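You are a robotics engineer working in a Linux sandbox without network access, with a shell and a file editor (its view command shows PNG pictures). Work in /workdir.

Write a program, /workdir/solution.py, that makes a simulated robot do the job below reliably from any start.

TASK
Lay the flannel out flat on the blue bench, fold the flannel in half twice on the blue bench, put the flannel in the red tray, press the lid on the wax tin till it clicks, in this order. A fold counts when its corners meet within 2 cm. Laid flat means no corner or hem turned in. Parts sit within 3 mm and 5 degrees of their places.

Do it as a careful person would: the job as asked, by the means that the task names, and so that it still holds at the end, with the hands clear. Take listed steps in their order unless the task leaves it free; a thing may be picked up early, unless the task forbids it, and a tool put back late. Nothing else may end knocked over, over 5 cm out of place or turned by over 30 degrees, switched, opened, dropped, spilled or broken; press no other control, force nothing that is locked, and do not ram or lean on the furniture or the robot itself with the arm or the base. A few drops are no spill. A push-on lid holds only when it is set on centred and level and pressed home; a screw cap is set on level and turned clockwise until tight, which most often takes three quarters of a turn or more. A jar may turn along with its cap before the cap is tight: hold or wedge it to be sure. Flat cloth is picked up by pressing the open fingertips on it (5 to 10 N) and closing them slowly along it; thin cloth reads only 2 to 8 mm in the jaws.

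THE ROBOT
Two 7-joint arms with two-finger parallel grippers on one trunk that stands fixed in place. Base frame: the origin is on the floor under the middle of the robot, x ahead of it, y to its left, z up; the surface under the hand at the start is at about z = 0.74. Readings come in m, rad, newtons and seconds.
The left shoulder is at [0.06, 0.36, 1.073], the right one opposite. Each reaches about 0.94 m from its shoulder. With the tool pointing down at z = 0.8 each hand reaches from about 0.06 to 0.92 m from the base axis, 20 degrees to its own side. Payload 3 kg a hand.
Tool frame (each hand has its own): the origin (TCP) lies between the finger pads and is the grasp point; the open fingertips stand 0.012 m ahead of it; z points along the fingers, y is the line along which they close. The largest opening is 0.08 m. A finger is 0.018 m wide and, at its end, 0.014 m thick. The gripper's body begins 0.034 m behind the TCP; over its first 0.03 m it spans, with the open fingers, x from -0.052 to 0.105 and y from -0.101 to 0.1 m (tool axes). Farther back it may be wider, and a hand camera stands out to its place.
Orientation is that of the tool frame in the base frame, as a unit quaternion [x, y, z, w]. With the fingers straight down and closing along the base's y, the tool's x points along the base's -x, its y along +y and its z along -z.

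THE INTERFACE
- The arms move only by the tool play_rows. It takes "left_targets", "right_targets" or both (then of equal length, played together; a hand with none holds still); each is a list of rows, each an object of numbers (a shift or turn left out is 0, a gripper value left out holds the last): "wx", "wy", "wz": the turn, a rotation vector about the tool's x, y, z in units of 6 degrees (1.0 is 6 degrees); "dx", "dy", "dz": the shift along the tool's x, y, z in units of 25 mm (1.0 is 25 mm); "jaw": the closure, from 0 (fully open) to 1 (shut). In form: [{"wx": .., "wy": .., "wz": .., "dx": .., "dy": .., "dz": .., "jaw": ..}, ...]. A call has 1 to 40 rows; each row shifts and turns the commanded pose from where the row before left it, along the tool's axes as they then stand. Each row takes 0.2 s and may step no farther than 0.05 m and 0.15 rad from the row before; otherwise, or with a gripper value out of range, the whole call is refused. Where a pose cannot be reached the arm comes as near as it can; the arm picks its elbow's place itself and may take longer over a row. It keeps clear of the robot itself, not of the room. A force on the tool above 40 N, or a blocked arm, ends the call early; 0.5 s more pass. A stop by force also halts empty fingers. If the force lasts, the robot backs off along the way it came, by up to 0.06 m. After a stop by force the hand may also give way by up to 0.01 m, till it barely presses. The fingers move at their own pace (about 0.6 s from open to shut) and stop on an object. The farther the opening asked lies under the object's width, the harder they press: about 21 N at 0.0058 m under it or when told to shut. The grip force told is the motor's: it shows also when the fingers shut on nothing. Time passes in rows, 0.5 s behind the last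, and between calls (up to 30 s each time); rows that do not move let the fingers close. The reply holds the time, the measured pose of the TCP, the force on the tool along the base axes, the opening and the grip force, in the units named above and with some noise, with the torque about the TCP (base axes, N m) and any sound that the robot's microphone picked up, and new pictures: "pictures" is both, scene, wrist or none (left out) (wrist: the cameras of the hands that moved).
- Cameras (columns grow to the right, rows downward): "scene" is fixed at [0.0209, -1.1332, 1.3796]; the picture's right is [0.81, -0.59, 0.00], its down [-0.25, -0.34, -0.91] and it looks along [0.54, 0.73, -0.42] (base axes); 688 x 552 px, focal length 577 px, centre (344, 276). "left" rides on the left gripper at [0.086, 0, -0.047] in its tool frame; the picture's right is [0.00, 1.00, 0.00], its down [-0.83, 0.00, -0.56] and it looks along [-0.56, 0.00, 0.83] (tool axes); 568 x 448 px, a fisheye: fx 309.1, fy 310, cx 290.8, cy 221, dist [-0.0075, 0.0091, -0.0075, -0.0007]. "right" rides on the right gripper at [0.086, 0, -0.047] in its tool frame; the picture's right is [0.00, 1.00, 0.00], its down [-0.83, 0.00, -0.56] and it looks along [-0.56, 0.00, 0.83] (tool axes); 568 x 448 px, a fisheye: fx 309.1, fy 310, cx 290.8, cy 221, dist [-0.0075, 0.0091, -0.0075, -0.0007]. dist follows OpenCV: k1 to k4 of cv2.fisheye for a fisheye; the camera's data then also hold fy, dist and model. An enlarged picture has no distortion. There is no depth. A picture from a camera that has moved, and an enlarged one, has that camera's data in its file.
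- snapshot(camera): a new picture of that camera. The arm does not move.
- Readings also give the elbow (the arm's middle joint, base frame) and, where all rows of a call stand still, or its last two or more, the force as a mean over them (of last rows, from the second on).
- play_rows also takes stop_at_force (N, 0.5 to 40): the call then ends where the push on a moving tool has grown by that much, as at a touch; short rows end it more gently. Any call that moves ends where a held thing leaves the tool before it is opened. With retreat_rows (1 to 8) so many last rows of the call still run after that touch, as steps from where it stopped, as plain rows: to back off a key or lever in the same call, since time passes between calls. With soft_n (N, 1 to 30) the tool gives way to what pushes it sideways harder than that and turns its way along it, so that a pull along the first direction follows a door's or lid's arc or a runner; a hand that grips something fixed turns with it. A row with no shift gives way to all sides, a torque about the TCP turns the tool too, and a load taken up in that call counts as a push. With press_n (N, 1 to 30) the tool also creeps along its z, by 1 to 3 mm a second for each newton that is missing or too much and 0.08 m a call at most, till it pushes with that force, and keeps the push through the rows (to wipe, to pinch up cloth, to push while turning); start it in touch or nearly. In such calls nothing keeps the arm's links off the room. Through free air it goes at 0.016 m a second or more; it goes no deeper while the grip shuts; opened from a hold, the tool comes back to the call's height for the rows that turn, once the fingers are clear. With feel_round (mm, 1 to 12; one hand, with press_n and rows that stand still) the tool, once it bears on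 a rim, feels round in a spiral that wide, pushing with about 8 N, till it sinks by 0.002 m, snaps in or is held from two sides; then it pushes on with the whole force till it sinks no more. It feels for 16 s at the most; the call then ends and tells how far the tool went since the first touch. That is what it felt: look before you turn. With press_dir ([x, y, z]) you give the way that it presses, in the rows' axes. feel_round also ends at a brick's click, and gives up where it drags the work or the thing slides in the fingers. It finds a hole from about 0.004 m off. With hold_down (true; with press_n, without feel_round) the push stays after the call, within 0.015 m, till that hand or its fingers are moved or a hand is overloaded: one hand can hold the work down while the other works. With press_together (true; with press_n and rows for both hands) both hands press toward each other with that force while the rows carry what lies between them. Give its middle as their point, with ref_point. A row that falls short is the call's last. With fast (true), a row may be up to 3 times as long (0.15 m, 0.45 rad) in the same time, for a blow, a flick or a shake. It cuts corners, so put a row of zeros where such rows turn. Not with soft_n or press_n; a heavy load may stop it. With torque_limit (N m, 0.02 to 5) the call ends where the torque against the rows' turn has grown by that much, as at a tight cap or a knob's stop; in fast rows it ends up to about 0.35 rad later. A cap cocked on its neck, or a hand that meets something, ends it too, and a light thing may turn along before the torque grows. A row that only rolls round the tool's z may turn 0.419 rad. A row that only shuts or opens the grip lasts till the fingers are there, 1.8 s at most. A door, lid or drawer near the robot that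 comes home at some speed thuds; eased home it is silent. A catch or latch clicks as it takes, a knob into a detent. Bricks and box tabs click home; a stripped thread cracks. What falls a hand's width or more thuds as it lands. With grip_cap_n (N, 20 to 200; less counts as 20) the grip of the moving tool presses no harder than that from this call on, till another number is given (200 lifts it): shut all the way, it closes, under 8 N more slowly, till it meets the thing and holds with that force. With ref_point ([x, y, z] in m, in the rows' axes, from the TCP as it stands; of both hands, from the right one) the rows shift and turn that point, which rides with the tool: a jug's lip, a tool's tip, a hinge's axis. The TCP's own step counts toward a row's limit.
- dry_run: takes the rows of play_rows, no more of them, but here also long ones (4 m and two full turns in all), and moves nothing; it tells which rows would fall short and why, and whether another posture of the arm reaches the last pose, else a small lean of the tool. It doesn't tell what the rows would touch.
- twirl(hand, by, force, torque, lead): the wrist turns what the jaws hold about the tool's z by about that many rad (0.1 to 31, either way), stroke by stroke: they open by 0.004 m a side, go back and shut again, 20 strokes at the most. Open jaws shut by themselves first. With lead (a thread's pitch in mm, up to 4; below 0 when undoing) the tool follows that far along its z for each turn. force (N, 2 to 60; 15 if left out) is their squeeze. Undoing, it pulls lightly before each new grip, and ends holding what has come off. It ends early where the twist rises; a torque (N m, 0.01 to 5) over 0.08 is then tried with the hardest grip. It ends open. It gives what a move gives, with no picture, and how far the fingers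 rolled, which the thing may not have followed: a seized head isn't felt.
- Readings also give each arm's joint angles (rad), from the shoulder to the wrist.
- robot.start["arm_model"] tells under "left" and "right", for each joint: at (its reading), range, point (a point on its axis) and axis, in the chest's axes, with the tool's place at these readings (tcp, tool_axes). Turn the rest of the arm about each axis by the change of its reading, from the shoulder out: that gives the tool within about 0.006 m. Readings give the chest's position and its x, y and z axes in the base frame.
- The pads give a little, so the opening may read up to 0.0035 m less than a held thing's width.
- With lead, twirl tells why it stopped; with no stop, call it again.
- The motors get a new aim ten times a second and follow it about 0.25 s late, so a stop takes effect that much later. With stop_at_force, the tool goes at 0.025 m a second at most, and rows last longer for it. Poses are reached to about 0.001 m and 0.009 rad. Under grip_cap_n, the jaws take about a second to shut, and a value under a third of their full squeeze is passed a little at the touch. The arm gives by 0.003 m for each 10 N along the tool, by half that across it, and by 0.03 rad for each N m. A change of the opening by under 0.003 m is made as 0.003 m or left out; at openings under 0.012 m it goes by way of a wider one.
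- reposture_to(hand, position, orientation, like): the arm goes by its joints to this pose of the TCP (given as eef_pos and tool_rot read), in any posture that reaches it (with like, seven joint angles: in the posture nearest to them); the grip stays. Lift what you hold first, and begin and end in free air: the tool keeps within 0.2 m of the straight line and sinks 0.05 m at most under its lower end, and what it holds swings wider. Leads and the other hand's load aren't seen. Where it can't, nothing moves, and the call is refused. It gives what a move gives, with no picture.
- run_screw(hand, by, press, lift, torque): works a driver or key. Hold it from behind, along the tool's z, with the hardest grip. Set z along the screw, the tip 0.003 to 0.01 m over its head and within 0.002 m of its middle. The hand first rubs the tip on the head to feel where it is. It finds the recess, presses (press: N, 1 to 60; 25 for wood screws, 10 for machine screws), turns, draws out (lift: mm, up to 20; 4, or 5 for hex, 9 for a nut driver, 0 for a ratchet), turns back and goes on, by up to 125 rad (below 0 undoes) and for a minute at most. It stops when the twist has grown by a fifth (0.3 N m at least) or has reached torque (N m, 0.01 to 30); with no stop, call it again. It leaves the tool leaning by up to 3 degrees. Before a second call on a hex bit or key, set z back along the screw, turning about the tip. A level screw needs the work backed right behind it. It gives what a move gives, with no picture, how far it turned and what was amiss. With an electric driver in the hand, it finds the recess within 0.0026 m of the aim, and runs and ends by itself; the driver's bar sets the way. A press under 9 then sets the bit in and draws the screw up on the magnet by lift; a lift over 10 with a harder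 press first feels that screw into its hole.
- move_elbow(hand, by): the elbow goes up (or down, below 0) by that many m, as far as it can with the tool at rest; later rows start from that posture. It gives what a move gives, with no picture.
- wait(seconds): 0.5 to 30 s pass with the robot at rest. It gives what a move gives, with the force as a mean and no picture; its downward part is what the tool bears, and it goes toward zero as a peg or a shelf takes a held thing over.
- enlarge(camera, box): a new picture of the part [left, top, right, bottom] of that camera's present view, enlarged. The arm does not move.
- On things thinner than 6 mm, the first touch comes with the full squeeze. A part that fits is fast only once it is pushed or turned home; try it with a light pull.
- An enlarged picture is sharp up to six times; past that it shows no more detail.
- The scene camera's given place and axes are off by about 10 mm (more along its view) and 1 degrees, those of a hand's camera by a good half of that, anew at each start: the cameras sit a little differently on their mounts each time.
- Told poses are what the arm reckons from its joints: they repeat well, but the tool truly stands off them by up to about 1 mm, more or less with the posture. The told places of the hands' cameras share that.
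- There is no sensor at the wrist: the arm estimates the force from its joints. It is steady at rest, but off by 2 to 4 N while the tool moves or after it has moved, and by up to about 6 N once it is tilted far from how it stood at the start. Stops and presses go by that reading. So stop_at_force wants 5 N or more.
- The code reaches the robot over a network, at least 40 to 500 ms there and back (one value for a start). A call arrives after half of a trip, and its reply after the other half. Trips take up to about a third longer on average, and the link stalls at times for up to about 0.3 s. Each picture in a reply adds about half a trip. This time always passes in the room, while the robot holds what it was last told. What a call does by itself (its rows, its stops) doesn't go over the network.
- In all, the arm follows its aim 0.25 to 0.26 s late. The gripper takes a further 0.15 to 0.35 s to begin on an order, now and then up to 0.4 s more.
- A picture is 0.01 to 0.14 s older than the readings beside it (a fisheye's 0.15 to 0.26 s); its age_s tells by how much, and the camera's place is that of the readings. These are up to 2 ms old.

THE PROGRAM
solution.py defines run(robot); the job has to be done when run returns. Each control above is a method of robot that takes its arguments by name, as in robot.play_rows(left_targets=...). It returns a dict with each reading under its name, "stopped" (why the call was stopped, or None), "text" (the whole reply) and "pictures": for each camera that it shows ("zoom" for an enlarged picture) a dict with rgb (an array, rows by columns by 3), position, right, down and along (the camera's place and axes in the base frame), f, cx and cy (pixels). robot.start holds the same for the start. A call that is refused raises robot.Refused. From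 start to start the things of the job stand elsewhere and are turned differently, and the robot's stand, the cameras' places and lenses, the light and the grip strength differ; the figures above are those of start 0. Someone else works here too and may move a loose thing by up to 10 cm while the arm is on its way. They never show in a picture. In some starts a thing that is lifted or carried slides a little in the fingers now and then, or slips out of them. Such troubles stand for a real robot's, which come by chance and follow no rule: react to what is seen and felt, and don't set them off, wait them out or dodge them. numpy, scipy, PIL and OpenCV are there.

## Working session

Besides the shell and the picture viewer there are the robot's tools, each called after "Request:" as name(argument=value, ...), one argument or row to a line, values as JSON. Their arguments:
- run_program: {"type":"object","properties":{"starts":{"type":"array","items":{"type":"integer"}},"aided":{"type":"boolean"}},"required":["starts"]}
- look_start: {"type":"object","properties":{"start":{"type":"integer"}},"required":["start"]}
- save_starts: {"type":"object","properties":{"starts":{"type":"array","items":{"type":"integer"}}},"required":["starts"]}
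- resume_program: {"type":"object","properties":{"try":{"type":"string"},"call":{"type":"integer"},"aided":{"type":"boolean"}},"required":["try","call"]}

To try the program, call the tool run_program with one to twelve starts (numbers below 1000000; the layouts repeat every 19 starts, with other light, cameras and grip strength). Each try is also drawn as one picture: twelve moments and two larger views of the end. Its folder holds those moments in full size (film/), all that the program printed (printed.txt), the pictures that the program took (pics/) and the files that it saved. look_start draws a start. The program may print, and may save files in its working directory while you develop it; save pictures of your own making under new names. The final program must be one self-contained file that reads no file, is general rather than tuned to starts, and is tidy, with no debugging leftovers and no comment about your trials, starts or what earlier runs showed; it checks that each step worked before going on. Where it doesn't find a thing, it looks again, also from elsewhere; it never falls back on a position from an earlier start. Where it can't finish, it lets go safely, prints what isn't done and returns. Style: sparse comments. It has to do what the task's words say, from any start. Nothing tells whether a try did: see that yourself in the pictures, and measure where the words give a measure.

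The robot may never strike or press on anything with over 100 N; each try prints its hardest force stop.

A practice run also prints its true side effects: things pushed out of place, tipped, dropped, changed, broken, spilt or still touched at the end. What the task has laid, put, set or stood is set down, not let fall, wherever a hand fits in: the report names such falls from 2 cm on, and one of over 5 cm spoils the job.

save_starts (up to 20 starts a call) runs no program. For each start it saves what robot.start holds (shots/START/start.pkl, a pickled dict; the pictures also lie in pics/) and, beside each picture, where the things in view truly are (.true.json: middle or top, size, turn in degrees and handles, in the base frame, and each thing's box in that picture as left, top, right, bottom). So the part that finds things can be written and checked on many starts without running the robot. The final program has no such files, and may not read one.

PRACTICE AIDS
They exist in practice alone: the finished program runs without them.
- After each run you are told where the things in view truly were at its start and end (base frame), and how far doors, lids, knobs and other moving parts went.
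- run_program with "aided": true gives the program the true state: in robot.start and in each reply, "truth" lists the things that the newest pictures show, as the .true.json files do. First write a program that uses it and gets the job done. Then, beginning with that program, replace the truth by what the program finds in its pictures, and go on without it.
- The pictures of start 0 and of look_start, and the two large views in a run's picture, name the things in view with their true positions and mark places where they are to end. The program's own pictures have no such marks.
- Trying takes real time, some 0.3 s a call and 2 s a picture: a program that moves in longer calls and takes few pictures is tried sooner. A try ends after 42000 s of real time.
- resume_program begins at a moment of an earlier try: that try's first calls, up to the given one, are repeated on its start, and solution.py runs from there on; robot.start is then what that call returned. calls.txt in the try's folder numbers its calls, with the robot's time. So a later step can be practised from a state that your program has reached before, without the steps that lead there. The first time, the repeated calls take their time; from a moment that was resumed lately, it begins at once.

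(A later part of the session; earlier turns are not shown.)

```bash
cd /workdir; cat src/b_vis.py src/c_find.py
```

```text
# ---------------------------------------------------------------- cameras

class View:
    """A hand camera's picture with its lens; mount corrects the told place (shift, turn) in the camera's axes."""

    def __init__(self, picture, hand, mount=None):
        self.rgb = np.ascontiguousarray(picture['rgb'])
        self.hand = hand
        self.k = np.array(picture['dist']) if picture.get('model') == 'fisheye' else None
        self.f = np.array([picture['f'], picture.get('fy', picture['f'])])
        self.c = np.array([picture['cx'], picture['cy']])
        self.above_fingers = self.c[1] + 0.29 * self.f[1]
        self.told_place = np.array(picture['position'], float)
        self.told_axes = Rotation.from_matrix(np.c_[picture['right'], picture['down'], picture['along']]).as_matrix()
        self.correct(np.zeros(6) if mount is None else mount)

    def correct(self, mount):
        self.place = self.told_place + self.told_axes @ mount[:3]
        self.axes = self.told_axes @ Rotation.from_rotvec(mount[3:6]).as_matrix()

    def bend(self, t):
        t2 = t * t
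        return t * (1 + t2 * (self.k[0] + t2 * (self.k[1] + t2 * (self.k[2] + t2 * self.k[3]))))

    def project(self, points):
        q = (np.asarray(points, float) - self.place) @ self.axes
        if self.k is None:
            scale = 1 / np.maximum(q[..., 2], 1e-6)
        else:
            r = np.hypot(q[..., 0], q[..., 1]) + 1e-12
            t = np.arctan2(r, q[..., 2])
            scale = np.where(t < 1.3, self.bend(t), 9.0) / r
        return q[..., :2] * scale[..., None] * self.f + self.c

    def rays(self, pixels):
        n = (np.asarray(pixels, float) - self.c) / self.f
        r = norm(n) + 1e-12
        t = np.arctan(r) if self.k is None else r.copy()
        for _ in range(0 if self.k is None else 4):
            t += r - self.bend(t)
        return np.concatenate([n * (np.sin(t) / r)[..., None], np.cos(t)[..., None]], -1) @ self.axes.T

    def hit(self, pixels, z):
        d = self.rays(pixels)
        return self.place + d * ((z - self.place[2]) / np.minimum(d[..., 2], -1e-3))[..., None]


class Grid:
    """A level raster over the bench; rows run along x, columns along y."""

    def __init__(self, low, high, step):
        self.low, self.step = np.array(low, float), step
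        self.shape = tuple(np.ceil((np.array(high) - self.low) / step).astype(int))
        self.xy = self.low + np.stack(np.mgrid[:self.shape[0], :self.shape[1]], -1) * step

    def at(self, cells):
        return self.low + np.asarray(cells, float)[..., ::-1] * self.step

    def cell(self, xy):
        return ((np.asarray(xy, float)[..., :2] - self.low) / self.step)[..., ::-1]

    def read(self, image, xy):
        c = np.rint(self.cell(xy)).astype(int)
        return image[np.clip(c[..., 1], 0, self.shape[0] - 1), np.clip(c[..., 0], 0, self.shape[1] - 1)]

    def warp(self, view, z, *images, lowest=None):
        """The images as seen from above on the level z, and where they cover the raster."""
        uv = view.project(np.dstack([self.xy, np.full(self.shape, z)])).astype(np.float32)
        h, w = view.rgb.shape[:2]
        seen = (uv[..., 0] > 1) & (uv[..., 0] < w - 2) & (uv[..., 1] > 1) & (uv[..., 1] < (lowest or h - 2))
        return (*(cv2.remap(image, uv[..., 0], uv[..., 1], cv2.INTER_LINEAR) for image in images), seen)


def tones(view, blur):
    """Yellowness and redness, both nearly independent of the brightness."""
    r, g, b = cv2.split(cv2.GaussianBlur(view.rgb.astype(np.float32), (0, 0), blur) + 6)
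    return ((r + g) / 2 - b) / ((r + g) / 2 + b), (r - g) / (r + g)


def disc(radius):
    return cv2.getStructuringElement(cv2.MORPH_ELLIPSE, (2 * int(radius) + 1,) * 2)


def grow(mask, radius):
    return cv2.dilate(mask.astype(np.uint8), disc(radius)) > 0


def shrink(mask, radius):
    return cv2.erode(mask.astype(np.uint8), disc(radius)) > 0


def largest(mask):
    n, labels, stats, _ = cv2.connectedComponentsWithStats(mask.astype(np.uint8), connectivity=4)
    return labels == 1 + np.argmax(stats[1:, 4]) if n > 1 else np.zeros(mask.shape, bool)


def local_mean(image, mask, sigma):
    w = mask.astype(np.float32)
    return cv2.GaussianBlur(image * w, (0, 0), sigma) / (cv2.GaussianBlur(w, (0, 0), sigma) + 1e-6)


def grain(view, grid, z):
    """The bench's fine mottling as seen from above, and where it is to be seen."""
    yellow, red = tones(view, 1.5)
    blue = ((yellow < -0.045) & (red < 0.02) & (view.rgb.max(2) > 45)).astype(np.float32)
    light, blue, seen = grid.warp(view, z, np.log(view.rgb.astype(np.float32).sum(2) + 10), blue)
    ok = shrink((blue > 0.99) & seen, 4).astype(np.float32)
    return np.clip((local_mean(light, ok, 1.0) - local_mean(light, ok, 5)) * ok, -0.03, 0.03), ok


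def match_grain(views, grid, z, reach):
    """Rows of (view, other view, likeness, pixel, other pixel) for patches of the bench that two views share."""
    maps = [grain(v, grid, z) for v in views]
    half, found = 20, []
    edge = half + reach
    cover = [cv2.blur(ok, (2 * half + 1,) * 2) for _, ok in maps]
    spots = [(i, j) for i in range(edge, grid.shape[0] - edge, 26) for j in range(edge, grid.shape[1] - edge, 26)]
    for a, b in ((a, b) for a in range(len(views)) for b in range(a)):
        for i, j in spots:
            if min(cover[a][i, j], cover[b][i, j]) < 0.85:
                continue
            score = cv2.matchTemplate(maps[b][0][i - edge:i + edge + 1, j - edge:j + edge + 1],
                                      maps[a][0][i - half:i + half + 1, j - half:j + half + 1], cv2.TM_CCOEFF_NORMED)
            _, best, _, (u, v) = cv2.minMaxLoc(score)
            if best < 0.3 or not (0 < u < 2 * reach and 0 < v < 2 * reach):
                continue
            du, dv = ((p - m) / (2 * (2 * best - p - m) + 1e-9) for m, p in
                      ((score[v, u - 1], score[v, u + 1]), (score[v - 1, u], score[v + 1, u])))
            here, there = grid.at([[j, i], [j + u + du - reach, i + v + dv - reach]])
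            found.append((a, b, best, *views[a].project([*here, z]), *views[b].project([*there, z])))
    return np.array(found).reshape(-1, 7)


def calibrate(views):
    """The mounts of both hand cameras, from how their views of the bench's grain fit together."""
    grid = Grid([0.2, -0.8], [1.05, 0.6], 0.002)
    spread = np.array(([0.005] * 3 + [0.01] * 3) * 2)
    x = np.zeros(12)

    def mount(x):
        mounts = dict(zip(HANDS, (x * spread).reshape(2, 6)))
        for v in views:
            v.correct(mounts[v.hand])
        return mounts

    def gaps(x):
        mount(x)
        out = np.zeros((len(pairs), 2))
        for n, v in enumerate(views):
            for side, sign in ((0, 1), (1, -1)):
                pick = pairs[:, side] == n
                out[pick] += sign * v.hit(pairs[pick, 3 + 2 * side:5 + 2 * side], BENCH)[:, :2]
        return out * pairs[:, 2:3]

    for reach, scale in ((20, 0.003), (8, 0.001), (3, 0.0006)):
        mount(x)
        pairs = match_grain(views, grid, BENCH, reach)
        if len(pairs) < 30:
            break
        x = least_squares(lambda x: np.r_[gaps(x).ravel() / scale, 0.6 * x], x, loss='cauchy').x
    log('CAL', len(pairs), (norm(gaps(x)) < 0.001).sum(), repr(x * spread))  # DBG
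    return mount(x)


# ---------------------------------------------------------------- finding things

def around(image, radius, n=16):
    """The image's values on a circle round each cell."""
    size = image.shape[::-1]
    return np.array([cv2.warpAffine(image, np.float32([[1, 0, -u], [0, 1, -v]]), size, borderMode=cv2.BORDER_REPLICATE)
                     for u, v in radius * heading(np.arange(n) * 360 / n)])


def best_cell(score, grid, seen, radius):
    score = np.where(shrink(seen, radius / grid.step), cv2.GaussianBlur(score, (0, 0), 0.8), -1)
    _, best, _, cell = cv2.minMaxLoc(score)
    return grid.at(cell), best


def spot_lid(view, grid, z):
    """The place of the lid's pale ring on the level z, and how well it shows."""
    light, seen = grid.warp(view, z, np.log(view.rgb[..., 0].astype(np.float32) + 20))
    inner, ring, outer = (around(light, (LID_RING + d) / grid.step) for d in (-0.006, 0, 0.0055))
    return best_cell(np.sort(ring - np.maximum(inner, outer), 0)[3:9].mean(0), grid, seen, 0.02)


def spot_tin(view, grid, z):
    """The place of the amber wax on the level z, and how well it shows."""
    yellow, seen = grid.warp(view, z, tones(view, 0.6)[0])
    yellow = np.clip(yellow, -0.05, 0.25)
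    inner, outer = (around(yellow, (TIN_RADIUS + d) / grid.step) for d in (-0.007, 0.006))
    step = np.minimum(inner, np.minimum(inner.min(0), yellow) + 0.05) - outer
    return best_cell(np.sort(step, 0)[3:9].mean(0), grid, seen, 0.025)


def tray_evidence(views, grid):
    """Positive where the views show red on the level of the tray's rim, negative where they show the bench."""
    red, blue = np.zeros((2,) + grid.shape, np.float32)
    for view in views:
        yellowness, redness = tones(view, 0.7)
        r, g, b = cv2.split(view.rgb.astype(np.float32))
        masks = (redness > 0.12) & (g - b < 0.3 * (r - g)) & (r > 40), (yellowness < -0.03) & (redness < 0.02) & (b > 45)
        *masks, seen = grid.warp(view, BENCH + TRAY_RIM, *np.float32(masks), lowest=view.above_fingers)
        red, blue = np.maximum(red, masks[0] * seen), np.maximum(blue, masks[1] * seen)
    return red * (1 - blue) - 0.5 * blue


def find_tray(evidence, grid):
    """The square that takes in most evidence: middle, turn and the share of it seen red."""
    side = round(TRAY_SIZE / grid.step) | 1

    def fit(turn):
        square = cv2.warpAffine(np.pad(np.ones((side, side), np.float32), side // 4),
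                                cv2.getRotationMatrix2D((side // 2 + side // 4,) * 2, turn, 1), (side + side // 4 * 2,) * 2)
        _, best, _, cell = cv2.minMaxLoc(cv2.filter2D(evidence, -1, square, borderType=cv2.BORDER_CONSTANT))
        return best / side ** 2 - 2e-5 * abs(turn), tuple(grid.at(cell)), turn

    turn = max(map(fit, range(-42, 46, 6)))[2]
    share, middle, turn = max(map(fit, range(turn - 3, turn + 4)))
    log('TRAY %.2f' % share, np.array(middle), turn)  # DBG
    return np.array(middle), turn, share


def near_edge(views, z):
    """The x of the bench's edge on the robot's side, and how well it shows."""
    grid = Grid([0.15, -0.6], [0.55, 0.3], 0.002)
    steps = []
    for view in views:
        light, seen = grid.warp(view, z, np.log(view.rgb.astype(np.float32) + 15))
        step = np.zeros(grid.shape)
        step[2:-2] = np.abs(light[4:] - light[:-4]).mean(2)
        steps.append(np.ma.array(step, mask=~shrink(seen, 3)))
    steps = np.ma.concatenate(steps, 1)
    profile = np.where(steps.count(1) > 100, np.ma.median(steps, 1).filled(0), 0)
    strong = np.flatnonzero((profile > 0.5 * profile.max()) & (profile == maximum_filter1d(profile, 9)))
    return grid.low[0] + strong[-1] * grid.step, profile.max()


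def cloth_share(view):
    """For each pixel, how far it is flannel: 0.5 on the outline."""
    yellow, red = tones(view, 0.6)
    sure = largest((yellow > 0.33) & (red < 0.2))
    n, labels = cv2.connectedComponents(shrink((yellow > 0.14) & (red < 0.2), 1).astype(np.uint8), connectivity=4)
    core = (np.bincount(labels[sure], minlength=n) > 30)[labels] & (labels > 0)
    if core.sum() < 50:
        return np.zeros(yellow.shape, np.float32)
    _, g, b = cv2.split(cv2.GaussianBlur(view.rgb.astype(np.float32), (0, 0), 0.6))
    inner, near = shrink(core, 1), grow(core, 4)
    high, low = (local_mean(g - b, mask, 4) for mask in (inner, ~near))
    return np.maximum(np.clip((g - b - low) / np.maximum(high - low, 15), 0, 1) * near, inner).astype(np.float32)


def flannel_at(view, spot):
    """Whether flannel is seen at a spot on the bench."""
    u, v = np.rint(view.project([*spot, BENCH])).astype(int)
    log('UNDER', view.hand, u, v, tones(view, 3)[0][v, u])  # DBG
    return tones(view, 3)[0][v, u] > 0.2


def outline(mask, grid):
    """The mask's outer border as points 1 mm apart, anticlockwise seen from above."""
    found = cv2.findContours(mask.astype(np.uint8), cv2.RETR_EXTERNAL, cv2.CHAIN_APPROX_NONE)[0]
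    p = gaussian_filter1d(grid.at(max(found, key=len)[:, 0]), 1.0, axis=0, mode='wrap')
    if cross(p, np.roll(p, -1, 0)).sum() < 0:
        p = p[::-1]
    p = np.vstack([p, p[:1]])
    s = np.r_[0, np.cumsum(norm(np.diff(p, axis=0)))]
    t = np.arange(0, s[-1], 0.001)
    return np.c_[np.interp(t, s, p[:, 0]), np.interp(t, s, p[:, 1])]


class Tip:
    """A convex point of an outline; arms run back and ahead from it."""

    def __init__(self, line, index):
        n = len(line)
        back, ahead = (fit_line(line[(index + way * np.arange(3, 20)) % n]) for way in (-1, 1))
        self.index = index
        self.arms = {-1: back[1], 1: ahead[1]}
        self.angle = np.degrees(np.arccos(np.clip(back[1] @ ahead[1], -1, 1)))
        self.point = meet(back, ahead) if 40 < self.angle < 140 else line[index]
        self.blunt = norm(line[(index + np.arange(-4, 5)) % n] - self.point).min()
        self.wavy = max(back[2], ahead[2])
        self.square = 78 < self.angle < 106 and self.blunt < 0.003 and self.wavy < 0.00045


class Cloth:
    """The flannel's footprint: what all the views that cover a spot show as flannel."""

    def __init__(self, views, z):
        self.z = z
        shares = [cloth_share(v) for v in views]
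        spots = np.vstack([v.hit(np.argwhere(s > 0.5)[::23, ::-1], z)[:, :2] for v, s in zip(views, shares)])
        spots = spots[norm(spots - [0.6, -0.1]) < 0.8]
        self.area, self.whole = 0.0, False
        self.views = views  # DBG
        if len(spots) < 20:
            return
        self.grid = Grid(spots.min(0) - 0.03, spots.max(0) + 0.03, 0.001)
        share, covered = np.ones(self.grid.shape, np.float32), np.zeros(self.grid.shape, bool)
        for view, s in zip(views, shares):
            s, seen = self.grid.warp(view, z, s, lowest=view.above_fingers)
            share = np.where(seen, np.minimum(share, s), share)
            covered |= seen
        self.mask = largest((share > 0.5) & covered)
        self.area = self.mask.sum() * 1e-6
        if self.area < 0.003:
            return
        self.whole = not (grow(self.mask, 2) & ~covered).any()
        self.middle = self.grid.xy[self.mask].mean(0)
        self.depth = cv2.distanceTransform(self.mask.astype(np.uint8), cv2.DIST_L2, 3) * 0.001
        self.line = line = outline(self.mask, self.grid)
        a, b = line - np.roll(line, 9, 0), np.roll(line, -9, 0) - line
        self.along = unit(a + b)
        self.bend = gaussian_filter1d(np.arctan2(cross(a, b), (a * b).sum(1)), 1.0, mode='wrap')
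        peaks = (self.bend > 0.6) & (self.bend == maximum_filter1d(self.bend, 13, mode='wrap'))
        self.tips = [Tip(line, i) for i in np.flatnonzero(peaks)]

    def still_there(self, views, margin):
        """Whether newer views still show flannel all over the footprint."""
        for view in views:
            yellow, seen = self.grid.warp(view, self.z, tones(view, 1.0)[0], lowest=view.above_fingers)
            bare = (self.depth > margin) & seen & (yellow < 0)
            bare.sum() > 50 and log('BARE', bare.sum())  # DBG
            if bare.sum() > 300:
                return False
        return True

    def hem(self, tip, way):
        """How many mm the outline runs on from a tip without a sharp turn."""
        ahead = (tip.index + way * np.arange(14, 380)) % len(self.line)
        heads = self.along[ahead] * way
        so_far = unit(self.line[ahead] - tip.point)
        off = (heads * so_far).sum(1) < np.cos(np.radians(32))
        off[:-8] &= off[8:]
        return 14 + (int(np.argmax(off)) if off.any() else len(off))

    def under(self, p):
        """How far inside the outline both open fingertips come down."""
        return self.grid.read(self.depth, fingertips(p)).min()

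    def quad(self):
        """The corners of the four straight sides that fit the outline best, and how far it strays from them."""
        box = cv2.boxPoints(cv2.minAreaRect((self.line * 1000).astype(np.float32))).astype(float) / 1000
        corners = box if cross(box[1] - box[0], box[2] - box[1]) > 0 else box[::-1]
        for _ in range(2):
            away = np.array([to_segment(self.line, a, b) for a, b in zip(corners, np.roll(corners, -1, 0))])
            plain = norm(self.line[:, None] - corners).min(1) > 0.012
            sides = [self.line[plain & (away.argmin(0) == k)] for k in range(4)]
            if min(map(len, sides)) < 20:
                return corners, 1.0
            lines = [fit_line(side) for side in sides]
            corners = np.array([meet(lines[k - 1], lines[k]) for k in range(4)])
        away = np.array([to_segment(self.line, a, b) for a, b in zip(corners, np.roll(corners, -1, 0))])
        return corners, away.min(0).max()


def fingertips(p):
    return p[:2] + np.outer([-1, 1], (PINCH / 2 + 0.003) * heading(p[3] + 90))


def fit_ring(view, image, rough, z, radius, edge):
    """The circle (x, y, radius) of a bright ring, or of a bright disc's edge, on the level z, or None."""
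    rays = heading(np.arange(0, 360, 5.0))
    radii = radius + np.arange(-0.005, 0.005, 0.0001)
    circle = np.r_[rough, radius]
    for _ in range(2):
        spots = circle[:2] + radii[:, None] * rays[:, None]
        uv = view.project(np.dstack([spots, np.full(spots.shape[:2], z)])).astype(np.float32)
        profile = cv2.remap(image, uv[..., 0], uv[..., 1], cv2.INTER_LINEAR)
        strength = gaussian_filter1d(-profile if edge else profile, 5, axis=1, order=int(edge), mode='nearest')
        rim = spots[np.arange(len(rays)), strength.argmax(1)]
        circle = least_squares(lambda c: (norm(rim - c[:2]) - c[2]) / 0.0002, circle, loss='cauchy', x_scale=0.001).x
    scatter = np.median(abs(norm(rim - circle[:2]) - circle[2]))
    log('RING', circle, scatter.round(5))  # DBG
    return circle if scatter < 0.0005 and abs(circle[2] - radius) < 0.003 else None


def find_lid(view, near, z, within=0.11):
    rough, score = spot_lid(view, Grid(near - within, near + within, 0.001), z)
    return fit_ring(view, view.rgb[..., 0].astype(np.float32), rough, z, LID_RING, False) if score > 0.06 else None


def find_tin(view, near, z, within=0.11):
    rough, score = spot_tin(view, Grid(near - within, near + within, 0.001), z)
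    return fit_ring(view, tones(view, 0.6)[0], rough, z, TIN_RADIUS - 0.001, True) if score > 0.15 else None
```

```bash
cd /workdir; cat src/d_plan.py src/f_lid.py; cat dev/r2.py dev/v1.py dev/m1.py dev/at.py dev/build.sh dev/cal.py
```

```text
# ---------------------------------------------------------------- planning

# A grasp is a spot and the direction along which the fingers close. It lies this far from an edge
# that runs beside the fingers, and this far from one that the outer finger stands on.
BESIDE, BEYOND = 0.012, PINCH / 2 + 0.0105
# A corner that is pinched may stay turned in, so the fingers keep this much farther off.
SPARED = 0.03
# A corner that falls this far short of its place is turned in.
BLUNT = 0.0135


class Bench:
    """What is known of the bench: its near edge and where the tray, the tin and the lid stand."""

    grid = Grid([0.2, -0.78], [1.02, 0.52], 0.002)

    def __init__(self, edge):
        self.edge = edge
        self.tray = self.tin = self.lid = None

    def update(self, views):
        """Takes in new views; forgets the tray's place where they speak against it."""
        right_side = Grid([self.edge, -0.75], [0.92, 0.15], 0.002)
        for name, spot, height, least in (('lid', spot_lid, LID_HEIGHT, 0.06), ('tin', spot_tin, TIN_HEIGHT, 0.2)):
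            place, score = max((spot(v, right_side, BENCH + height) for v in views), key=lambda found: found[1])
            if score > least:
                setattr(self, name, place)
        self.update_tray(views)
        if self.tray:
            self.map_room()

    def update_tray(self, views):
        grid = Grid([self.edge, -0.3], [1.0, 0.6], 0.002)
        evidence = tray_evidence(views, grid)
        middle, turn, share = find_tray(evidence, grid)
        self.tray and log('TRAYFIT %.3f' % (share - evidence[self.to_tray(grid.xy) < 0].mean()))  # DBG
        if share > 0.85:
            self.tray = middle, turn
        elif self.tray and share > evidence[self.to_tray(grid.xy) < 0].mean() + 0.07:
            self.tray = None

    def map_room(self):
        """Maps the room for cloth on the bench, and for fingers, which also fit into the tray."""
        to_tray = self.to_tray(self.grid.xy)
        small = [norm(self.grid.xy - p) - LID_RADIUS for p in (self.tin, self.lid) if p is not None]
        self.room = np.minimum.reduce([to_tray] + small)
        self.finger_room = np.minimum.reduce([np.abs(to_tray + 0.007) - 0.007, self.grid.xy[..., 0] - self.edge + 0.005] + small)

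    def to_tray(self, xy):
        middle, turn = self.tray
        d = np.abs((xy - middle) @ heading(np.array([turn, turn + 90])).T) - TRAY_SIZE / 2
        return norm(np.maximum(d, 0)) + np.minimum(d.max(-1), 0)

    def fingers_fit(self, p):
        tips = p[:2] + np.outer(np.linspace(-1, 1, 5), (PINCH / 2 + 0.008) * heading(p[3] + 90))
        return self.grid.read(self.finger_room, tips).min() > 0.014

    def in_reach(self, poses):
        """Whether the hands get there, and keep off the wall behind the bench."""
        return all(p[0] < self.edge + BENCH_DEPTH - 0.13 and spare_reach(h, p[:2], p[2], leaning(h, p)[4]) > 0
                   for h, p in poses.items())

    def sites(self, pair, size, turns, ways, then, lead=BESIDE, run_up=0.05, overrun=0.0):
        """Where to let go of a piece that is dragged along way * heading(turn), as (pair, way), the best first.

        size is the piece's length and width, lead how far it reaches ahead of the hands; then are
        the two spots (behind the hands, to their left) that are likely to be pinched next, and
        overrun is how far the fingers go on once they have let go.
        """
        length, width = size
        middles = Grid([self.edge, -0.45], [min(0.84, self.edge + BENCH_DEPTH - 0.14), 0.12], 0.006).xy.reshape(-1, 2)
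        across = np.linspace(-width / 2, width / 2, 10)
        piece = np.array([(u, v) for u in np.linspace(lead - length, lead, 10) for v in across])
        trail = np.array([(lead - length - u, v) for u in np.arange(0.025, run_up + 0.01, 0.025) for v in across])
        fingers = []
        for hand, yaw in zip(HANDS, pair.yaws):
            outward = SIDE[hand] * (pair.span + pair.slack() * np.array([0, 1])) / 2
            fingers += [(u, v) + t * heading(yaw + 90) for u in {overrun, 0, -0.025, -0.05} for v in outward for t in (-0.031, 0, 0.031)]
        found = []
        for turn, way in ((turn, way) for turn in turns for way in ways):
            axes = np.array([way * heading(turn), heading(turn + 90)])
            later = sorted(np.array(then) * [-1, 1] @ axes, key=lambda p: -p[1])
            spare, gap = [], []
            for left, right in (np.outer([1, -1], (pair.span + pair.slack()) / 2 * axes[1]), later):
                left, right = middles + left, middles + right
                spare.append(np.minimum(spare_reach('left', left, TOUCH), spare_reach('right', right, TOUCH)))
                gap.append(arm_gap(left, right) - np.minimum(0.165, norm(left - right) - 0.006))
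            for hand in HANDS:
                start = middles - (length + 0.05) * axes[0] + SIDE[hand] * pair.span / 2 * axes[1]
                spare[1] = np.minimum(spare[1], np.max([spare_reach(hand, start, TOUCH + length, lean) for lean in (-30, 0, 30)], 0))
            ok = np.flatnonzero((spare[0] > 0.002) & (gap[0] > -0.02))
            spots = middles[ok, None] + np.array(fingers) @ axes
            ok = ok[np.minimum(self.grid.read(self.room, spots), spots[..., 0] - self.edge + 0.012).min(1) > 0.014]
            if not len(ok):
                continue
            spots = middles[ok, None] + piece @ axes
            room = np.minimum(self.grid.read(self.room, spots), spots[..., 0] - self.edge - 0.008)
            swept = self.grid.read(self.room, middles[ok, None] + trail @ axes).min(1)
            score = (ease(room.min(1), 0.012) + np.minimum(room, 0).sum(1) / 0.05 + 0.5 * ease(swept, 0.012)
                     + 0.3 * ease(spare[0][ok], 0.015) + 0.3 * ease(spare[1][ok], 0.015)
                     + 0.3 * ease(gap[0][ok], 0.01) + 0.4 * ease(gap[1][ok], 0.004)
                     - 0.004 * abs(abs(turn) - turns[0]) - 1.5 * spots[..., 0].min(1))
            k = np.argmax(score)
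            found.append((score[k], pair.but(middle=middles[ok[k]], turn=turn), way))
            found[-1][1].__class__.told = {**getattr(Pair, 'told', {}), (turn, way): (score[k], middles[ok[k]], turn, way, pair.span, 'room', room[k].min(), swept[k], 'spare', spare[0][ok[k]], spare[1][ok[k]], 'gap', gap[0][ok[k]], gap[1][ok[k]])}  # DBG
        [log('SITE', *[a if isinstance(a, str) else np.round(a, 3) for a in Pair.told[p.turn, w]]) for _, p, w in sorted(found, key=lambda site: -site[0])[:1]]  # DBG
        return [site[1:] for site in sorted(found, key=lambda site: -site[0])]

    def fitting(self, cloth, *grasps):
        """The pair that takes two grasps, if the arms can."""
        poses = sorted((pose(spot, TOUCH, bearing(closing) - 90) for spot, closing in grasps), key=lambda p: -p[1])
        if not all(cloth.under(p) > 0.004 and self.fingers_fit(p) for p in poses):
            return None
        for order in (poses, poses[::-1]):
            pair = Pair.of(*order)
            # Each camera points away from the other hand, or at the robot.
            pair.yaws = wrap(pair.yaws + [70, -70], 180) - [70, -70]
            if (all(spare_reach(h, p[:2], TOUCH) > 0.001 for h, p in zip(HANDS, order))
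                    and pair.clear() and pair.but(span=pair.span - 0.8 * pair.slack()).clear()):
                return pair
        return None


def ease(margin, scale):
    """Rises with a margin and levels off at 0 once there is plenty of it."""
    x = margin / scale
    return np.where(x > 0, -np.exp(-np.abs(x)), x - 1)


def corner_grasps(tip, way):
    """The grasps at a corner that close along and across the hem that runs the given way."""
    hem, side = tip.arms[way], tip.arms[-way]
    start = tip.point + hem * SPARED
    return (start + hem * BEYOND + side * BESIDE, hem), (start + hem * BESIDE + side * BEYOND, side)


def edge_grasps(cloth, index):
    """The grasps at a point of the outline that close along and across it."""
    point, along = (a[index % len(a)] for a in (cloth.line, cloth.along))
    inward = heading(bearing(along) + 90)
    return (point + inward * BESIDE, along), (point + inward * BEYOND, inward)


def whole_hem_holds(cloth):
    """Holds at two clean corners with a hem between them, as (merit, grasp, other grasp)."""
    corners = [tip for tip in cloth.tips if tip.square]
    for tip, end, way in product(corners, corners, (-1, 1)):
        run, length = cloth.hem(tip, way), (end.index - tip.index) * way % len(cloth.line)
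        if length < run + 15 and abs(length / 1000 - CLOTH) < 0.03:
            merit = 1.0 - 200 * (tip.wavy + end.wavy) + min(run, 330) / 1000
            for (i, a), (j, b) in product(enumerate(corner_grasps(tip, way)), enumerate(corner_grasps(end, -way))):
                yield merit - (0.4 if i != j else 0.1 * (1 - i)), a, b


def hem_holds(cloth):
    """Holds on a straight stretch of the outline that runs from a tip; a clean corner is best."""
    for tip, way in product(cloth.tips, (-1, 1)):
        for length in range(min(cloth.hem(tip, way), 330) - 45, 170, -10):
            stretch = cloth.line[(tip.index + way * np.arange(20, length + 20)) % len(cloth.line)]
            if tip.square:
                first, merit = corner_grasps(tip, way), min(cloth.hem(tip, -way), 100) / 2000
            elif to_segment(stretch, stretch[0], stretch[-1]).max() < 0.008:
                first, merit = (edge_grasps(cloth, tip.index + way * 55)[0], edge_grasps(cloth, tip.index + way * 40)[1]), -0.08
            else:
                continue
            for a, b, bonus in zip(first, edge_grasps(cloth, tip.index + way * length), (0, 0.03)):
                yield merit + bonus + length / 1000, a, b


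def rim_grasps(cloth):
    """Grasps just inside the outline, as (merit, grasp); those at corners are best."""
    ends = [(t.index, 0.095 if t.square else 0.02) for t in cloth.tips] + [(k, 0) for k in range(0, len(cloth.line), 40)]
    inside = cloth.grid.xy[::2, ::2][cloth.depth[::2, ::2] > 0.009]
    corners = np.array([t.point for t in cloth.tips if t.square]).reshape(-1, 2)
    for k, bonus in ends:
        near = inside[norm(inside - cloth.line[k]) < 0.075]
        for closing in heading(np.arange(0, 180, 30)):
            tips = near[:, None] + np.outer([-1, 1], (PINCH / 2 + 0.003) * closing)
            spared = (norm(tips[:, :, None] - corners) > SPARED + 0.008).all((1, 2))
            fit = near[spared & (cloth.grid.read(cloth.depth, tips).min(1) > 0.009)]
            if len(fit):
                away = norm(fit - cloth.line[k])
                yield bonus - away.min(), (fit[away.argmin()], closing)


def rim_holds(cloth):
    """Holds well apart on the rim; on a wide footprint, both on one side of it."""
    grasps = list(rim_grasps(cloth))
    for i, (merit, a) in enumerate(grasps):
        for other, b in grasps[:i]:
            apart = norm(a[0] - b[0])
            if 0.13 < apart < 0.36:
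                athwart = max(cloth.grid.read(cloth.depth, (a[0] + b[0]) / 2) - 0.04, 0) * (cloth.area > 0.62 * CLOTH ** 2)
                yield 0.3 * min(apart, 0.28) + merit + other - 3 * athwart, a, b


def folded(cloth, folds):
    """The footprint's corners, a long side first, if it is that of the flannel laid flat and folded so many times."""
    corners, stray = cloth.quad()
    sides = norm(np.roll(corners, -1, 0) - corners)
    first = int(sides[1::2].sum() > sides[::2].sum())
    corners, sides = np.roll(corners, -first, 0), np.roll(sides, -first)
    blunt = max(norm(cloth.line - c).min() for c in corners)
    off = sides - CLOTH * np.tile([(1, 1), (1, 0.5), (0.5, 0.5)][folds], 2)
    skew = abs(norm(corners[0] - corners[2]) - norm(corners[1] - corners[3]))
    log('SHAPE', folds, 'off', off, 'stray %.4f blunt %.4f skew %.4f area %.3f' % (stray, blunt, skew, cloth.area / CLOTH ** 2), corners.round(3).tolist())  # DBG
    fine = -0.016 < off.min() and off.max() < 0.012 and stray < 0.0115 and skew < 0.025 and blunt < BLUNT
    return corners if fine else None


def turned_corner(cloth):
    """Where a corner belongs that is turned in a little, on a flannel that else lies flat."""
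    corners, stray = cloth.quad()
    blunt = np.array([norm(cloth.line - c).min() for c in corners])
    square = np.abs(norm(np.roll(corners, -1, 0) - corners) - CLOTH).max() < 0.025
    if square and stray < 0.025 and BLUNT < blunt.max() < 0.03:
        return corners[blunt.argmax()]


# ---------------------------------------------------------------- the lid

class Lid:
    HAND = 'right'
    GRIP = BENCH + 0.0145
    CARRY = GRIP + TIN_HEIGHT + 0.018
    SEATED = GRIP + TIN_HEIGHT - 0.0075

    def __init__(self, cell):
        self.cell, self.arms, self.bench = cell, cell.arms, cell.bench
        self.yaw = 0.0

    def over(self, xy, z, **options):
        return self.arms.move({self.HAND: pose(xy, z, self.yaw)}, **options)

    def view(self, xy, z):
        return self.cell.views(self.over(xy, z, rest=2, pictures='wrist'))[0]

    def height(self):
        return self.arms.place(self.HAND)[2]

    def holding(self):
        return abs(self.arms.width(self.HAND) - 2 * LID_RADIUS) < 0.005

    def park(self):
        self.arms.move(*self.cell.route(Pair([0.42, -0.05], 0, 0.7, [0, 0]), 1.0), opening=0.08)

    def locate(self, name, find, z):
        """A thing's middle, from two opposite views, in which the camera's errors cancel."""
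        near = getattr(self.bench, name)
        for _ in range(3 if near is not None else 0):
            easy, found = easy_yaw(self.HAND, near), []
            for self.yaw in sorted((easy - 90, easy + 90), key=lambda yaw: abs(yaw - self.yaw)):
                found.append(find(self.view(near, z + 0.09), near, z))
            seen = [circle[:2] for circle in found if circle is not None]
            if not seen:
                break
            before, near = near, np.mean(seen, 0)
            log('FOUND', name, seen, near, {k: o['centre'] for k, o in self.arms.truth.items() if 'wax' in k})  # DBG
            if len(seen) == 2 and norm(seen[0] - seen[1]) < 0.012 and norm(near - before) < 0.02:
                setattr(self.bench, name, near)
                return near
        setattr(self.bench, name, None)
        self.cell.find_things()
        self.park()
        raise Mishap(f'the {name} is not to be seen')

    def in_hand(self, view):
        """The lid's ring in the tool's axes, as (x, y, radius), or None."""
        tcp = self.arms.place(self.HAND)
        circle = find_lid(view, tcp[:2], tcp[2] - self.GRIP + BENCH + LID_HEIGHT, 0.035)
        if circle is not None:
            return np.r_[self.arms.rotation(self.HAND).inv().apply([*(circle[:2] - tcp[:2]), 0])[:2], circle[2]]

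    def pick_up(self, lid, tin):
        """Grips the lid; returns how it lies in the fingers."""
        easy = easy_yaw(self.HAND, (lid + tin) / 2)
        self.yaw = easy + wrap(bearing(lid - tin) - easy, 180)
        circle = find_lid(self.view(lid, BENCH + 0.07), lid, BENCH + LID_HEIGHT)
        if circle is None or norm(circle[:2] - lid) > 0.007:
            raise Mishap('the lid has moved')
        self.over(lid, self.GRIP + 0.018)
        if self.over(lid, self.GRIP, stop_at_force=9)['stopped']:
            raise Mishap('something is in the way of the fingers')
        self.arms.jaws([self.HAND], 0, grip_cap_n=35)
        ring = self.in_hand(self.view(lid, self.GRIP + 0.002))
        if not self.holding() or ring is None or norm(ring[:2]) > 0.008:
            raise Mishap('the grip on the lid is off')
        return ring

    def check_grip(self, view, ring):
        now = self.in_hand(view) if self.holding() else None
        log('INHAND', ring, now)  # DBG
        if now is None or norm(now[:2] - ring[:2]) > 0.0012 or abs(now[2] - ring[2]) > 0.0004:
            raise Mishap('the lid has slipped')

    def set_on(self, lid, tin, ring):
        self.over(lid, self.CARRY)
        view = self.view(tin + 0.06 * heading(self.yaw), self.CARRY)
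        self.check_grip(view, ring)
        circle = find_tin(view, tin, BENCH + TIN_HEIGHT)
        if circle is None or norm(circle[:2] - tin) > 0.008:
            raise Mishap('the tin has moved')
        self.check_grip(self.view(tin, self.CARRY - 0.008), ring)
        self.over(tin, self.SEATED, step=0.003, stop_at_force=6)
        self.arms.stay([self.HAND], 4, press_n=7)
        if self.holding() and self.height() > self.SEATED + 0.002:
            self.arms.stay([self.HAND], 6, press_n=8, feel_round=3)
        if not self.holding() or self.height() > self.SEATED + 0.002:
            raise Mishap('the lid does not go on')

    def press_home(self):
        """Presses till it clicks: first in the grip, then with the shut fingers on its middle."""
        arms, hands = self.arms, [self.HAND]
        middle = arms.place(self.HAND)[:2]
        for force in (18, 30):
            if not arms.clicked:
                arms.stay(hands, 6, press_n=force)
        arms.jaws(hands, 0.075)
        self.over(middle, self.CARRY)
        if not arms.clicked:
            arms.jaws(hands, 0)
            self.over(middle, self.SEATED + 0.008, stop_at_force=9)
            arms.stay(hands, 8, press_n=30)
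            if not arms.clicked:
                arms.play({self.HAND: [dict(dz=0.04)] * 8})
            self.over(middle, self.CARRY)
            arms.jaws(hands, 0.08)

    def let_go(self):
        """Puts the lid back where it lay, if it is still held."""
        if self.arms.width(self.HAND) < 0.07:
            if self.holding():
                self.over(self.arms.place(self.HAND), self.CARRY + 0.01 if self.height() > self.GRIP + 0.01 else self.height())
                self.over(self.bench.lid, self.height())
                self.over(self.bench.lid, self.GRIP, stop_at_force=6)
            self.arms.jaws([self.HAND], 0.08)
        self.over(self.arms.place(self.HAND), max(self.height(), HOVER))

    def do(self):
        self.park()
        for _ in range(8):
            try:
                tin = self.locate('tin', find_tin, BENCH + TIN_HEIGHT)
                lid = self.locate('lid', find_lid, BENCH + LID_HEIGHT)
                ring = self.pick_up(lid, tin)
                self.arms.clicked = False
                self.set_on(lid, tin, ring)
                break
            except Mishap as mishap:
                log('MISHAP', mishap)  # DBG
                trouble = mishap
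                self.let_go()
        else:
            raise GiveUp(trouble)
        self.press_home()
        top = BENCH + TIN_HEIGHT + 0.003
        if find_lid(self.view(tin, top + 0.09), tin, top) is None or not self.arms.clicked:
            raise GiveUp('the lid has not clicked home')
        log('LID DONE', {k: (o['centre'], o['tilt']) for k, o in self.arms.truth.items() if 'wax' in k})  # DBG
        self.park()
def setup(robot):
    cell = Cell(robot)
    cell.mounts, _, edge, tray, tin, lid = CAL
    cell.bench = b = Bench(edge)
    b.tray, b.tin, b.lid = tray, tin, lid
    b.map_room()
    cell.spot = np.array(SPOT)
    f = Flannel(cell)
    f.stage, f.crease = STAGE, heading(CREASE)
    return cell, f, cell.arms


def snap(arms, label, frame=None):
    """Corners in the frame of the hands: u ahead, v toward the left hand, from the right hand."""
    arms.stay(HANDS, 1, pictures='wrist')
    c = np.array(arms.truth['flannel']['own_corners'])
    frame = frame or arms.pair()
    d = (c[:, :2] - frame.at(0)['right'][:2]) @ heading(np.array([frame.turn, frame.turn + 90])).T
    print('%-6s' % label, 'w %.1f %.1f' % tuple(arms.width(h) * 1e3 for h in HANDS), 'z %.0f %.0f' % tuple((arms.place(h)[2] - TOUCH) * 1e3 for h in HANDS),
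          'gap %.1f' % (norm(c[:, None] - c).max() * 1e3), 'u', (d[:, 0] * 1e3).round(), 'v', (d[:, 1] * 1e3).round(), 'z', ((c[:, 2] - BENCH) * 1e3).round())


def finish(cell, f, pair, track):
    arms = cell.arms
    f.carry(pair.at(TOUCH + 0.21), step=0.035)
    f.carry(*f.path(arms.pair(), arms.height(), track[:1]), rest=3); snap(arms, 'hang')
    end, ahead = track[-1][0], unit(track[-1][0].middle - track[0][0].middle)
    f.carry(*(p.at(z) for p, z in track[1:-2]), end.but(middle=end.middle - 0.04 * ahead).at(TOUCH + 0.02), step=0.02); snap(arms, 'z20', end)
    f.carry(end.but(middle=end.middle - 0.02 * ahead).at(TOUCH + 0.008), step=0.012); snap(arms, 'z8', end)
    f.carry(end.at(TOUCH + 0.003), step=0.012); snap(arms, 'z3', end)
    arms.jaws_beside(HANDS, 0.03, -ahead); snap(arms, 'open', end)
    start = {h: arms.pose(h) for h in HANDS}
    for d, z in ((0.010, 0.003), (0.02, 0.003)):
        arms.move({h: p + np.r_[d * ahead, z, 0, 0] for h, p in start.items()}, step=0.006); snap(arms, 'push', end)
    arms.move({h: arms.pose(h) + [0, 0, 0.06, 0, 0] for h in HANDS})
    cell.spot = end.middle - ahead * CLOTH / 4
    cloth = cell.survey(0.008); f.draw(cloth); print('accepted', folded(cloth, 2) is not None); snap(arms, 'end', end)
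    print([l[:100] for l in open('log.txt') if l.startswith('SHAPE')][-1])
def run(robot):
    cell, f, arms = setup(robot)
    cloth = cell.survey(0.006)
    pair, track = f.plan_fold(cloth, folded(cloth, 1))
    first, second = sorted(HANDS, key=lambda h: -pair.at(0)[h][:2] @ f.crease)
    f.pinch(pair, cloth, [first], 8)
    arms.move({second: pair.at(TOUCH + 0.015)[second], first: pair.at(TOUCH + 0.04)[first]})
    arms.move({first: pair.at(TOUCH + 0.055)[first]}, step=0.02); snap(arms, 'up')
    arms.play({second: [dict(jaw=closure(o * (o > 0.016))) for o in np.linspace(arms.width(second), 0, 8)[1:]]}, grip_cap_n=20); snap(arms, 'shut')
    arms.move(pair.at(TOUCH + 0.06))
    finish(cell, f, pair, track)
MOST = 13


def run(robot):
    cell = Cell(robot)
    cell.begin()
    for job in (Flannel, Lid):
        try:
            job(cell).do()
            print('done', job.__name__, cell.arms.state['t'])
        except GiveUp as e:
            print('gave up', e)
"""dev/at.py RUN CALL: writes dev/cal.py for resuming at a STAGE line's call."""
import sys,re,numpy as np
d,call=sys.argv[1],int(sys.argv[2]); crease=0; widths=None
H=lambda a:np.array([np.cos(np.radians(a)),np.sin(np.radians(a))])
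for l in open(f'/workdir/runs/{d}/log.txt'):
    if l.startswith('HOLD fold'):
        n=[float(x) for x in re.findall(r'-?\d+\.?\d*(?:e-?\d+)?',l)]; end,turn=np.array(n[4:6]),n[6]
    if 'TRUE' in l: mid=np.array(eval(re.search(r'\[\[.*\]\]',l).group(0)))[:,:2].mean(0)
    if l.startswith('SHAPE'): c=np.array(eval(re.search(r'\[\[.*\]\]',l).group(0))).mean(0)
    if l.startswith('STAGE') and int(l.split()[3])==call:
        stage=int(l.split()[1])
        if stage>0: crease=turn if (end-mid)@H(turn)>0 else turn+180
        break
open('/workdir/dev/cal.py','w').write('CAL = pickle.loads(%r)\n'%open(f'/workdir/runs/{d}/cal.pkl','rb').read()+f'STAGE, CREASE, MOST, SPOT = {stage}, {crease}, {sys.argv[3] if len(sys.argv)>3 else 1}, {c.round(3).tolist()}\n')
print(stage,crease,c)
#!/bin/bash
cd /workdir; F=""; for n in "$@"; do F="$F dev/$n.py"; done; cat src/[a-f]_*.py $F > solution.py; python3 -m py_compile solution.py && wc -l solution.py
CAL = pickle.loads(b'\x80\x04\x95\xd2\x01\x00\x00\x00\x00\x00\x00(}\x94(\x8c\x04left\x94\x8c\x16numpy._core.multiarray\x94\x8c\x0c_reconstruct\x94\x93\x94\x8c\x05numpy\x94\x8c\x07ndarray\x94\x93\x94K\x00\x85\x94C\x01b\x94\x87\x94R\x94(K\x01K\x06\x85\x94h\x05\x8c\x05dtype\x94\x93\x94\x8c\x02f8\x94\x89\x88\x87\x94R\x94(K\x03\x8c\x01<\x94NNNJ\xff\xff\xff\xffJ\xff\xff\xff\xffK\x00t\x94b\x89C0\x91>)\xe2\xd8\x8fp\xbf\x9a\xcd@\x8a\xb8\xdew\xbf\xc3\x07\xa4}\x9f\xe4Y\xbf\xdc8\xe1\xa6\xcd\xd5\x82?\tD\x0bX\x8a*s\xbf$\xf8\x9b\x03M\x90e?\x94t\x94b\x8c\x05right\x94h\x04h\x07K\x00\x85\x94h\t\x87\x94R\x94(K\x01K\x06\x85\x94h\x11\x89C0\xe8\xa4\xe1\x8br\x890?a\xe1\x96\xc0*2F\xbf\xd2\xa2\xf1[\xeb\x14z?\xe0Cp\n\x04Ze\xbf\xde\xff\xe3\xd5\x08is\xbf\x13\x84m\xc8>\xe1h\xbf\x94t\x94buG?\xe7\xae\x14z\xe1G\xaeh\x02\x8c\x06scalar\x94\x93\x94h\x11C\x08\x96C\x8bl\xe7\xfb\xd9?\x94\x86\x94R\x94h\x04h\x07K\x00\x85\x94h\t\x87\x94R\x94(K\x01K\x02\x85\x94h\x11\x89C\x10\xde$\x06\x81\x95C\xe3?\xa4p=\n\xd7\xa3\xc0?\x94t\x94bK\x00\x86\x94h\x04h\x07K\x00\x85\x94h\t\x87\x94R\x94(K\x01K\x02\x85\x94h\x11\x89C\x10\xd3Mb\x10X9\xe4?\x81\x95C\x8bl\xe7\xdb\xbf\x94t\x94bh\x04h\x07K\x00\x85\x94h\t\x87\x94R\x94(K\x01K\x02\x85\x94h\x11\x89C\x10V\x0e-\xb2\x9d\xef\xe7?5^\xbaI\x0c\x02\xe3\xbf\x94t\x94bt\x94.')
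STAGE, CREASE, MOST, SPOT = 1, 62.0, 1, [0.626, -0.197]
```

```bash
cd /workdir; ls runs | tail -12; for r in runs/02[6-9]* runs/030*; do echo == $r; cut -c1-200 $r/printed.txt | head -14; done; cat dev/pp.py; ls runs/030*/pics | tail -30
```

```text
024_start11
025_start20
025_start21
025_start25
025_start28
025_start32
025_start37
026_start32
027_start32
028_start32
029_start32
030_start32
== runs/026_start32
L0.025 w 4.3 44.8 z 24.9 60.0 maxgap 323.1 [[459, -168, 741], [456, -177, 741], [738, -331, 743], [735, -328, 741]]
L0.045 w 4.3 44.8 z 45.0 60.0 maxgap 308.9 [[468, -167, 741], [465, -175, 741], [734, -324, 743], [731, -321, 741]]
L0.07 w 4.3 44.8 z 70.2 60.0 maxgap 276.1 [[485, -169, 741], [482, -177, 741], [723, -309, 743], [720, -306, 741]]
L back w 4.3 44.8 z 29.7 60.0 maxgap 278.0 [[485, -168, 741], [482, -177, 741], [724, -310, 743], [720, -306, 741]]
down w 4.3 44.8 z 29.7 3.2 maxgap 273.7 [[485, -169, 741], [481, -177, 741], [719, -311, 743], [717, -308, 741]]
shut w 4.3 0.0 z 29.8 3.3 maxgap 267.5 [[479, -159, 741], [476, -167, 741], [697, -314, 743], [695, -311, 741]]
Traceback (most recent call last):
  File "solution.py", line 1623, in run
    finish(cell, f, pair, track)
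    ~~~~~~^^^^^^^^^^^^^^^^^^^^^^
== runs/027_start32
{'left': array([   0.6601,   -0.1371,    0.    , -118.8541,    0.    ]), 'right': array([ 0.5935, -0.2578,  0.    , 61.1459,  0.    ])}
up w 4.3 54.8 z 65.2 70.0 maxgap 283.2 [[483, -164, 741], [480, -172, 741], [725, -311, 743], [723, -308, 741]]
down w 4.3 54.8 z 65.2 3.6 maxgap 283.2 [[483, -164, 741], [481, -173, 741], [725, -311, 743], [723, -308, 741]]
shut w 4.3 4.3 z 65.2 3.3 maxgap 259.1 [[488, -176, 741], [491, -194, 742], [696, -313, 743], [711, -308, 741]]
lift w 4.3 4.3 z 70.5 70.4 maxgap 179.9 [[502, -218, 741], [510, -237, 749], [641, -312, 742], [656, -311, 741]]
accepted True
end w 44.8 44.6 z 326.3 326.0 maxgap 41.7 [[592, -254, 741], [571, -261, 741], [594, -253, 743], [607, -240, 743]]
== runs/028_start32
up w 4.3 44.8 z 75.2 13.1 maxgap 273.0 [[486, -167, 741], [483, -176, 741], [721, -306, 743], [718, -302, 741]]
shut w 4.3 4.3 z 75.2 13.5 maxgap 225.9 [[503, -193, 741], [500, -197, 743], [699, -304, 743], [700, -300, 741]]
lift w 4.3 4.3 z 80.5 79.9 maxgap 134.3 [[519, -237, 741], [518, -242, 744], [633, -308, 743], [636, -302, 741]]
accepted True
end w 45.4 44.8 z 326.0 326.1 maxgap 28.6 [[584, -259, 742], [571, -265, 741], [596, -259, 742], [597, -253, 741]]
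== runs/029_start32
up     w 4.3 44.8 z 55 15 gap 298.2 u [-150. -149.  148.  143.] v [22. 13. 12. 14.] z [1. 1. 3. 1.]
shut   w 4.3 4.3 z 55 15 gap 262.0 u [-131. -131.  131.  130.] v [11.  5.  3.  7.] z [1. 3. 3. 1.]
hang   w 4.3 4.3 z 175 175 gap 30.1 u [-12. -13.   9. -13.] v [-10. -19. -17.   1.] z [36. 44. 43. 33.]
laid   w 4.3 4.3 z 12 14 gap 22.9 u [122. 107. 129. 128.] v [-16. -26. -25. -17.] z [2. 1. 5. 3.]
accepted True
end    w 45.4 44.6 z 326 326 gap 23.9 u [123. 109. 126. 129.] v [-15. -26. -18. -13.] z [2. 1. 5. 3.]
SHAPE 2 off [ 0.0058 -0.0021  0.0033  0.0006] stray 0.0045 blunt 0.0064 skew 0.0007 area 0.257 [[0.4
== runs/030_start32
up     w 4.3 44.8 z 55 16 gap 299.5 u [-149. -147.  150.  146.] v [20. 11. 14. 16.] z [1. 1. 3. 1.]
shut   w 4.3 4.6 z 55 16 gap 264.6 u [-132. -132.  133.  132.] v [10.  4.  4.  8.] z [1. 3. 3. 1.]
hang   w 4.3 4.3 z 175 174 gap 26.0 u [10.  7. 33. 11.] v [ -6. -14. -13.  -4.] z [31. 41. 41. 31.]
z20    w 4.3 4.3 z 19 21 gap 22.6 u [163. 148. 170. 168.] v [-20. -28. -24. -19.] z [2. 1. 4. 2.]
z8     w 4.6 4.6 z 9 12 gap 26.2 u [147. 128. 154. 153.] v [-16. -22. -20. -14.] z [1. 1. 3. 1.]
z3     w 4.6 4.9 z 3 8 gap 25.3 u [130. 111. 136. 135.] v [-15. -22. -19. -14.] z [1. 1. 3. 1.]
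open   w 30.2 30.5 z 2 3 gap 25.6 u [125. 107. 132. 131.] v [-20. -27. -22. -18.] z [1. 1. 3. 1.]
push   w 30.2 30.2 z 5 3 gap 25.4 u [113.  94. 119. 118.] v [-22. -29. -25. -21.] z [1. 1. 3. 1.]
push   w 30.2 30.2 z 5 5 gap 25.6 u [105.  87. 112. 111.] v [-23. -30. -25. -21.] z [1. 1. 3. 1.]
accepted True
end    w 45.1 45.1 z 327 327 gap 24.7 u [106.  88. 112. 111.] v [-23. -30. -25. -21.] z [1. 1. 3. 1.]
SHAPE 2 off [ 0.0034 -0.0053  0.0022  0.0001] stray 0.0070 blunt 0.0088 skew 0.0042 area 0.252 [[0.4
"""All wrist pictures of a run, cropped."""
import sys,glob,os,cv2
sys.path.insert(0,'/workdir'); from mont import mont
d=sorted(glob.glob(f'/workdir/runs/{sys.argv[1]}*'))[0]; hands=sys.argv[2].split(','); a,b=(int(x) for x in sys.argv[3:5])
fs=[f for n in sorted({os.path.basename(f)[:3] for f in glob.glob(d+'/pics/*.png')})[a:b] for h in hands for f in glob.glob(f'{d}/pics/{n}_{h}.png')]
cv2.imwrite('/workdir/tmp/m.png',mont([cv2.imread(f)[100:] for f in fs],4,440,[os.path.basename(f) for f in fs]))
101_right.json
101_right.png
103_left.json
103_left.png
103_right.json
103_right.png
105_left.json
105_left.png
105_right.json
105_right.png
108_left.json
108_left.png
108_right.json
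108_right.png
110_left.json
110_left.png
110_right.json
110_right.png
112_left.json
112_left.png
112_right.json
112_right.png
114_left.json
114_left.png
114_right.json
114_right.png
115_left.json
115_left.png
115_right.json
115_right.png
```

```bash
cd /workdir; grep -h "HOLD fold\|SITE" runs/030*/log.txt; grep -h "HOLD fold 1" runs/025*/log.txt runs/019*/log.txt; ls runs/030*/film; python3 - <<'E'
import cv2,glob
f=sorted(glob.glob('/workdir/runs/030_start32/film/*'))
print(cv2.imread(f[0]).shape)
E
```

```text
SITE -0.966 [ 0.484 -0.162] 0 -1 0.138 room 0.05 0.087 spare 0.171 0.095 gap 0.006 0.006
HOLD fold 1 [ 0.589  -0.0819] -20.5962937764736 to [ 0.436 -0.108] 0
HOLD fold 1 [ 0.589  -0.0813] -20.61612891737559 to [ 0.436 -0.108] 0
HOLD fold 1 [ 0.5426 -0.0828] -20.661973358458255 to [ 0.386 -0.09 ] 0
HOLD fold 1 [ 0.5918 -0.0835] -19.076483249446994 to [ 0.438 -0.102] 0
HOLD fold 1 [ 0.5872 -0.089 ] -20.320693956017465 to [ 0.438 -0.108] 0
HOLD fold 1 [ 0.5903 -0.0881] -20.454927675601425 to [ 0.438 -0.108] 0
HOLD fold 1 [ 0.6263 -0.1976] -29.10454206472525 to [ 0.484 -0.162] 0
HOLD fold 1 [ 0.6009 -0.1128] -19.674739805685164 to [ 0.424 -0.108] 0
HOLD fold 1 [ 0.593  -0.0645] -19.79963866234482 to [ 0.424 -0.096] 0
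HOLD fold 1 [ 0.5874 -0.0394] -12.379660742501699 to [ 0.426 -0.078] 0
00_133s.png
01_140s.png
02_140s.png
03_148s.png
04_156s.png
05_156s.png
06_167s.png
07_167s.png
08_181s.png
09_190s.png
10_190s.png
11_190s.png
(400, 640, 3)
```

```bash
cd /workdir; ls runs/030_start32/; python3 dev/pp.py 030 left,right 2 12
```

```text
calls.txt
d01_031.png
film
film.png
log.txt
pics
printed.txt
solution.py
```

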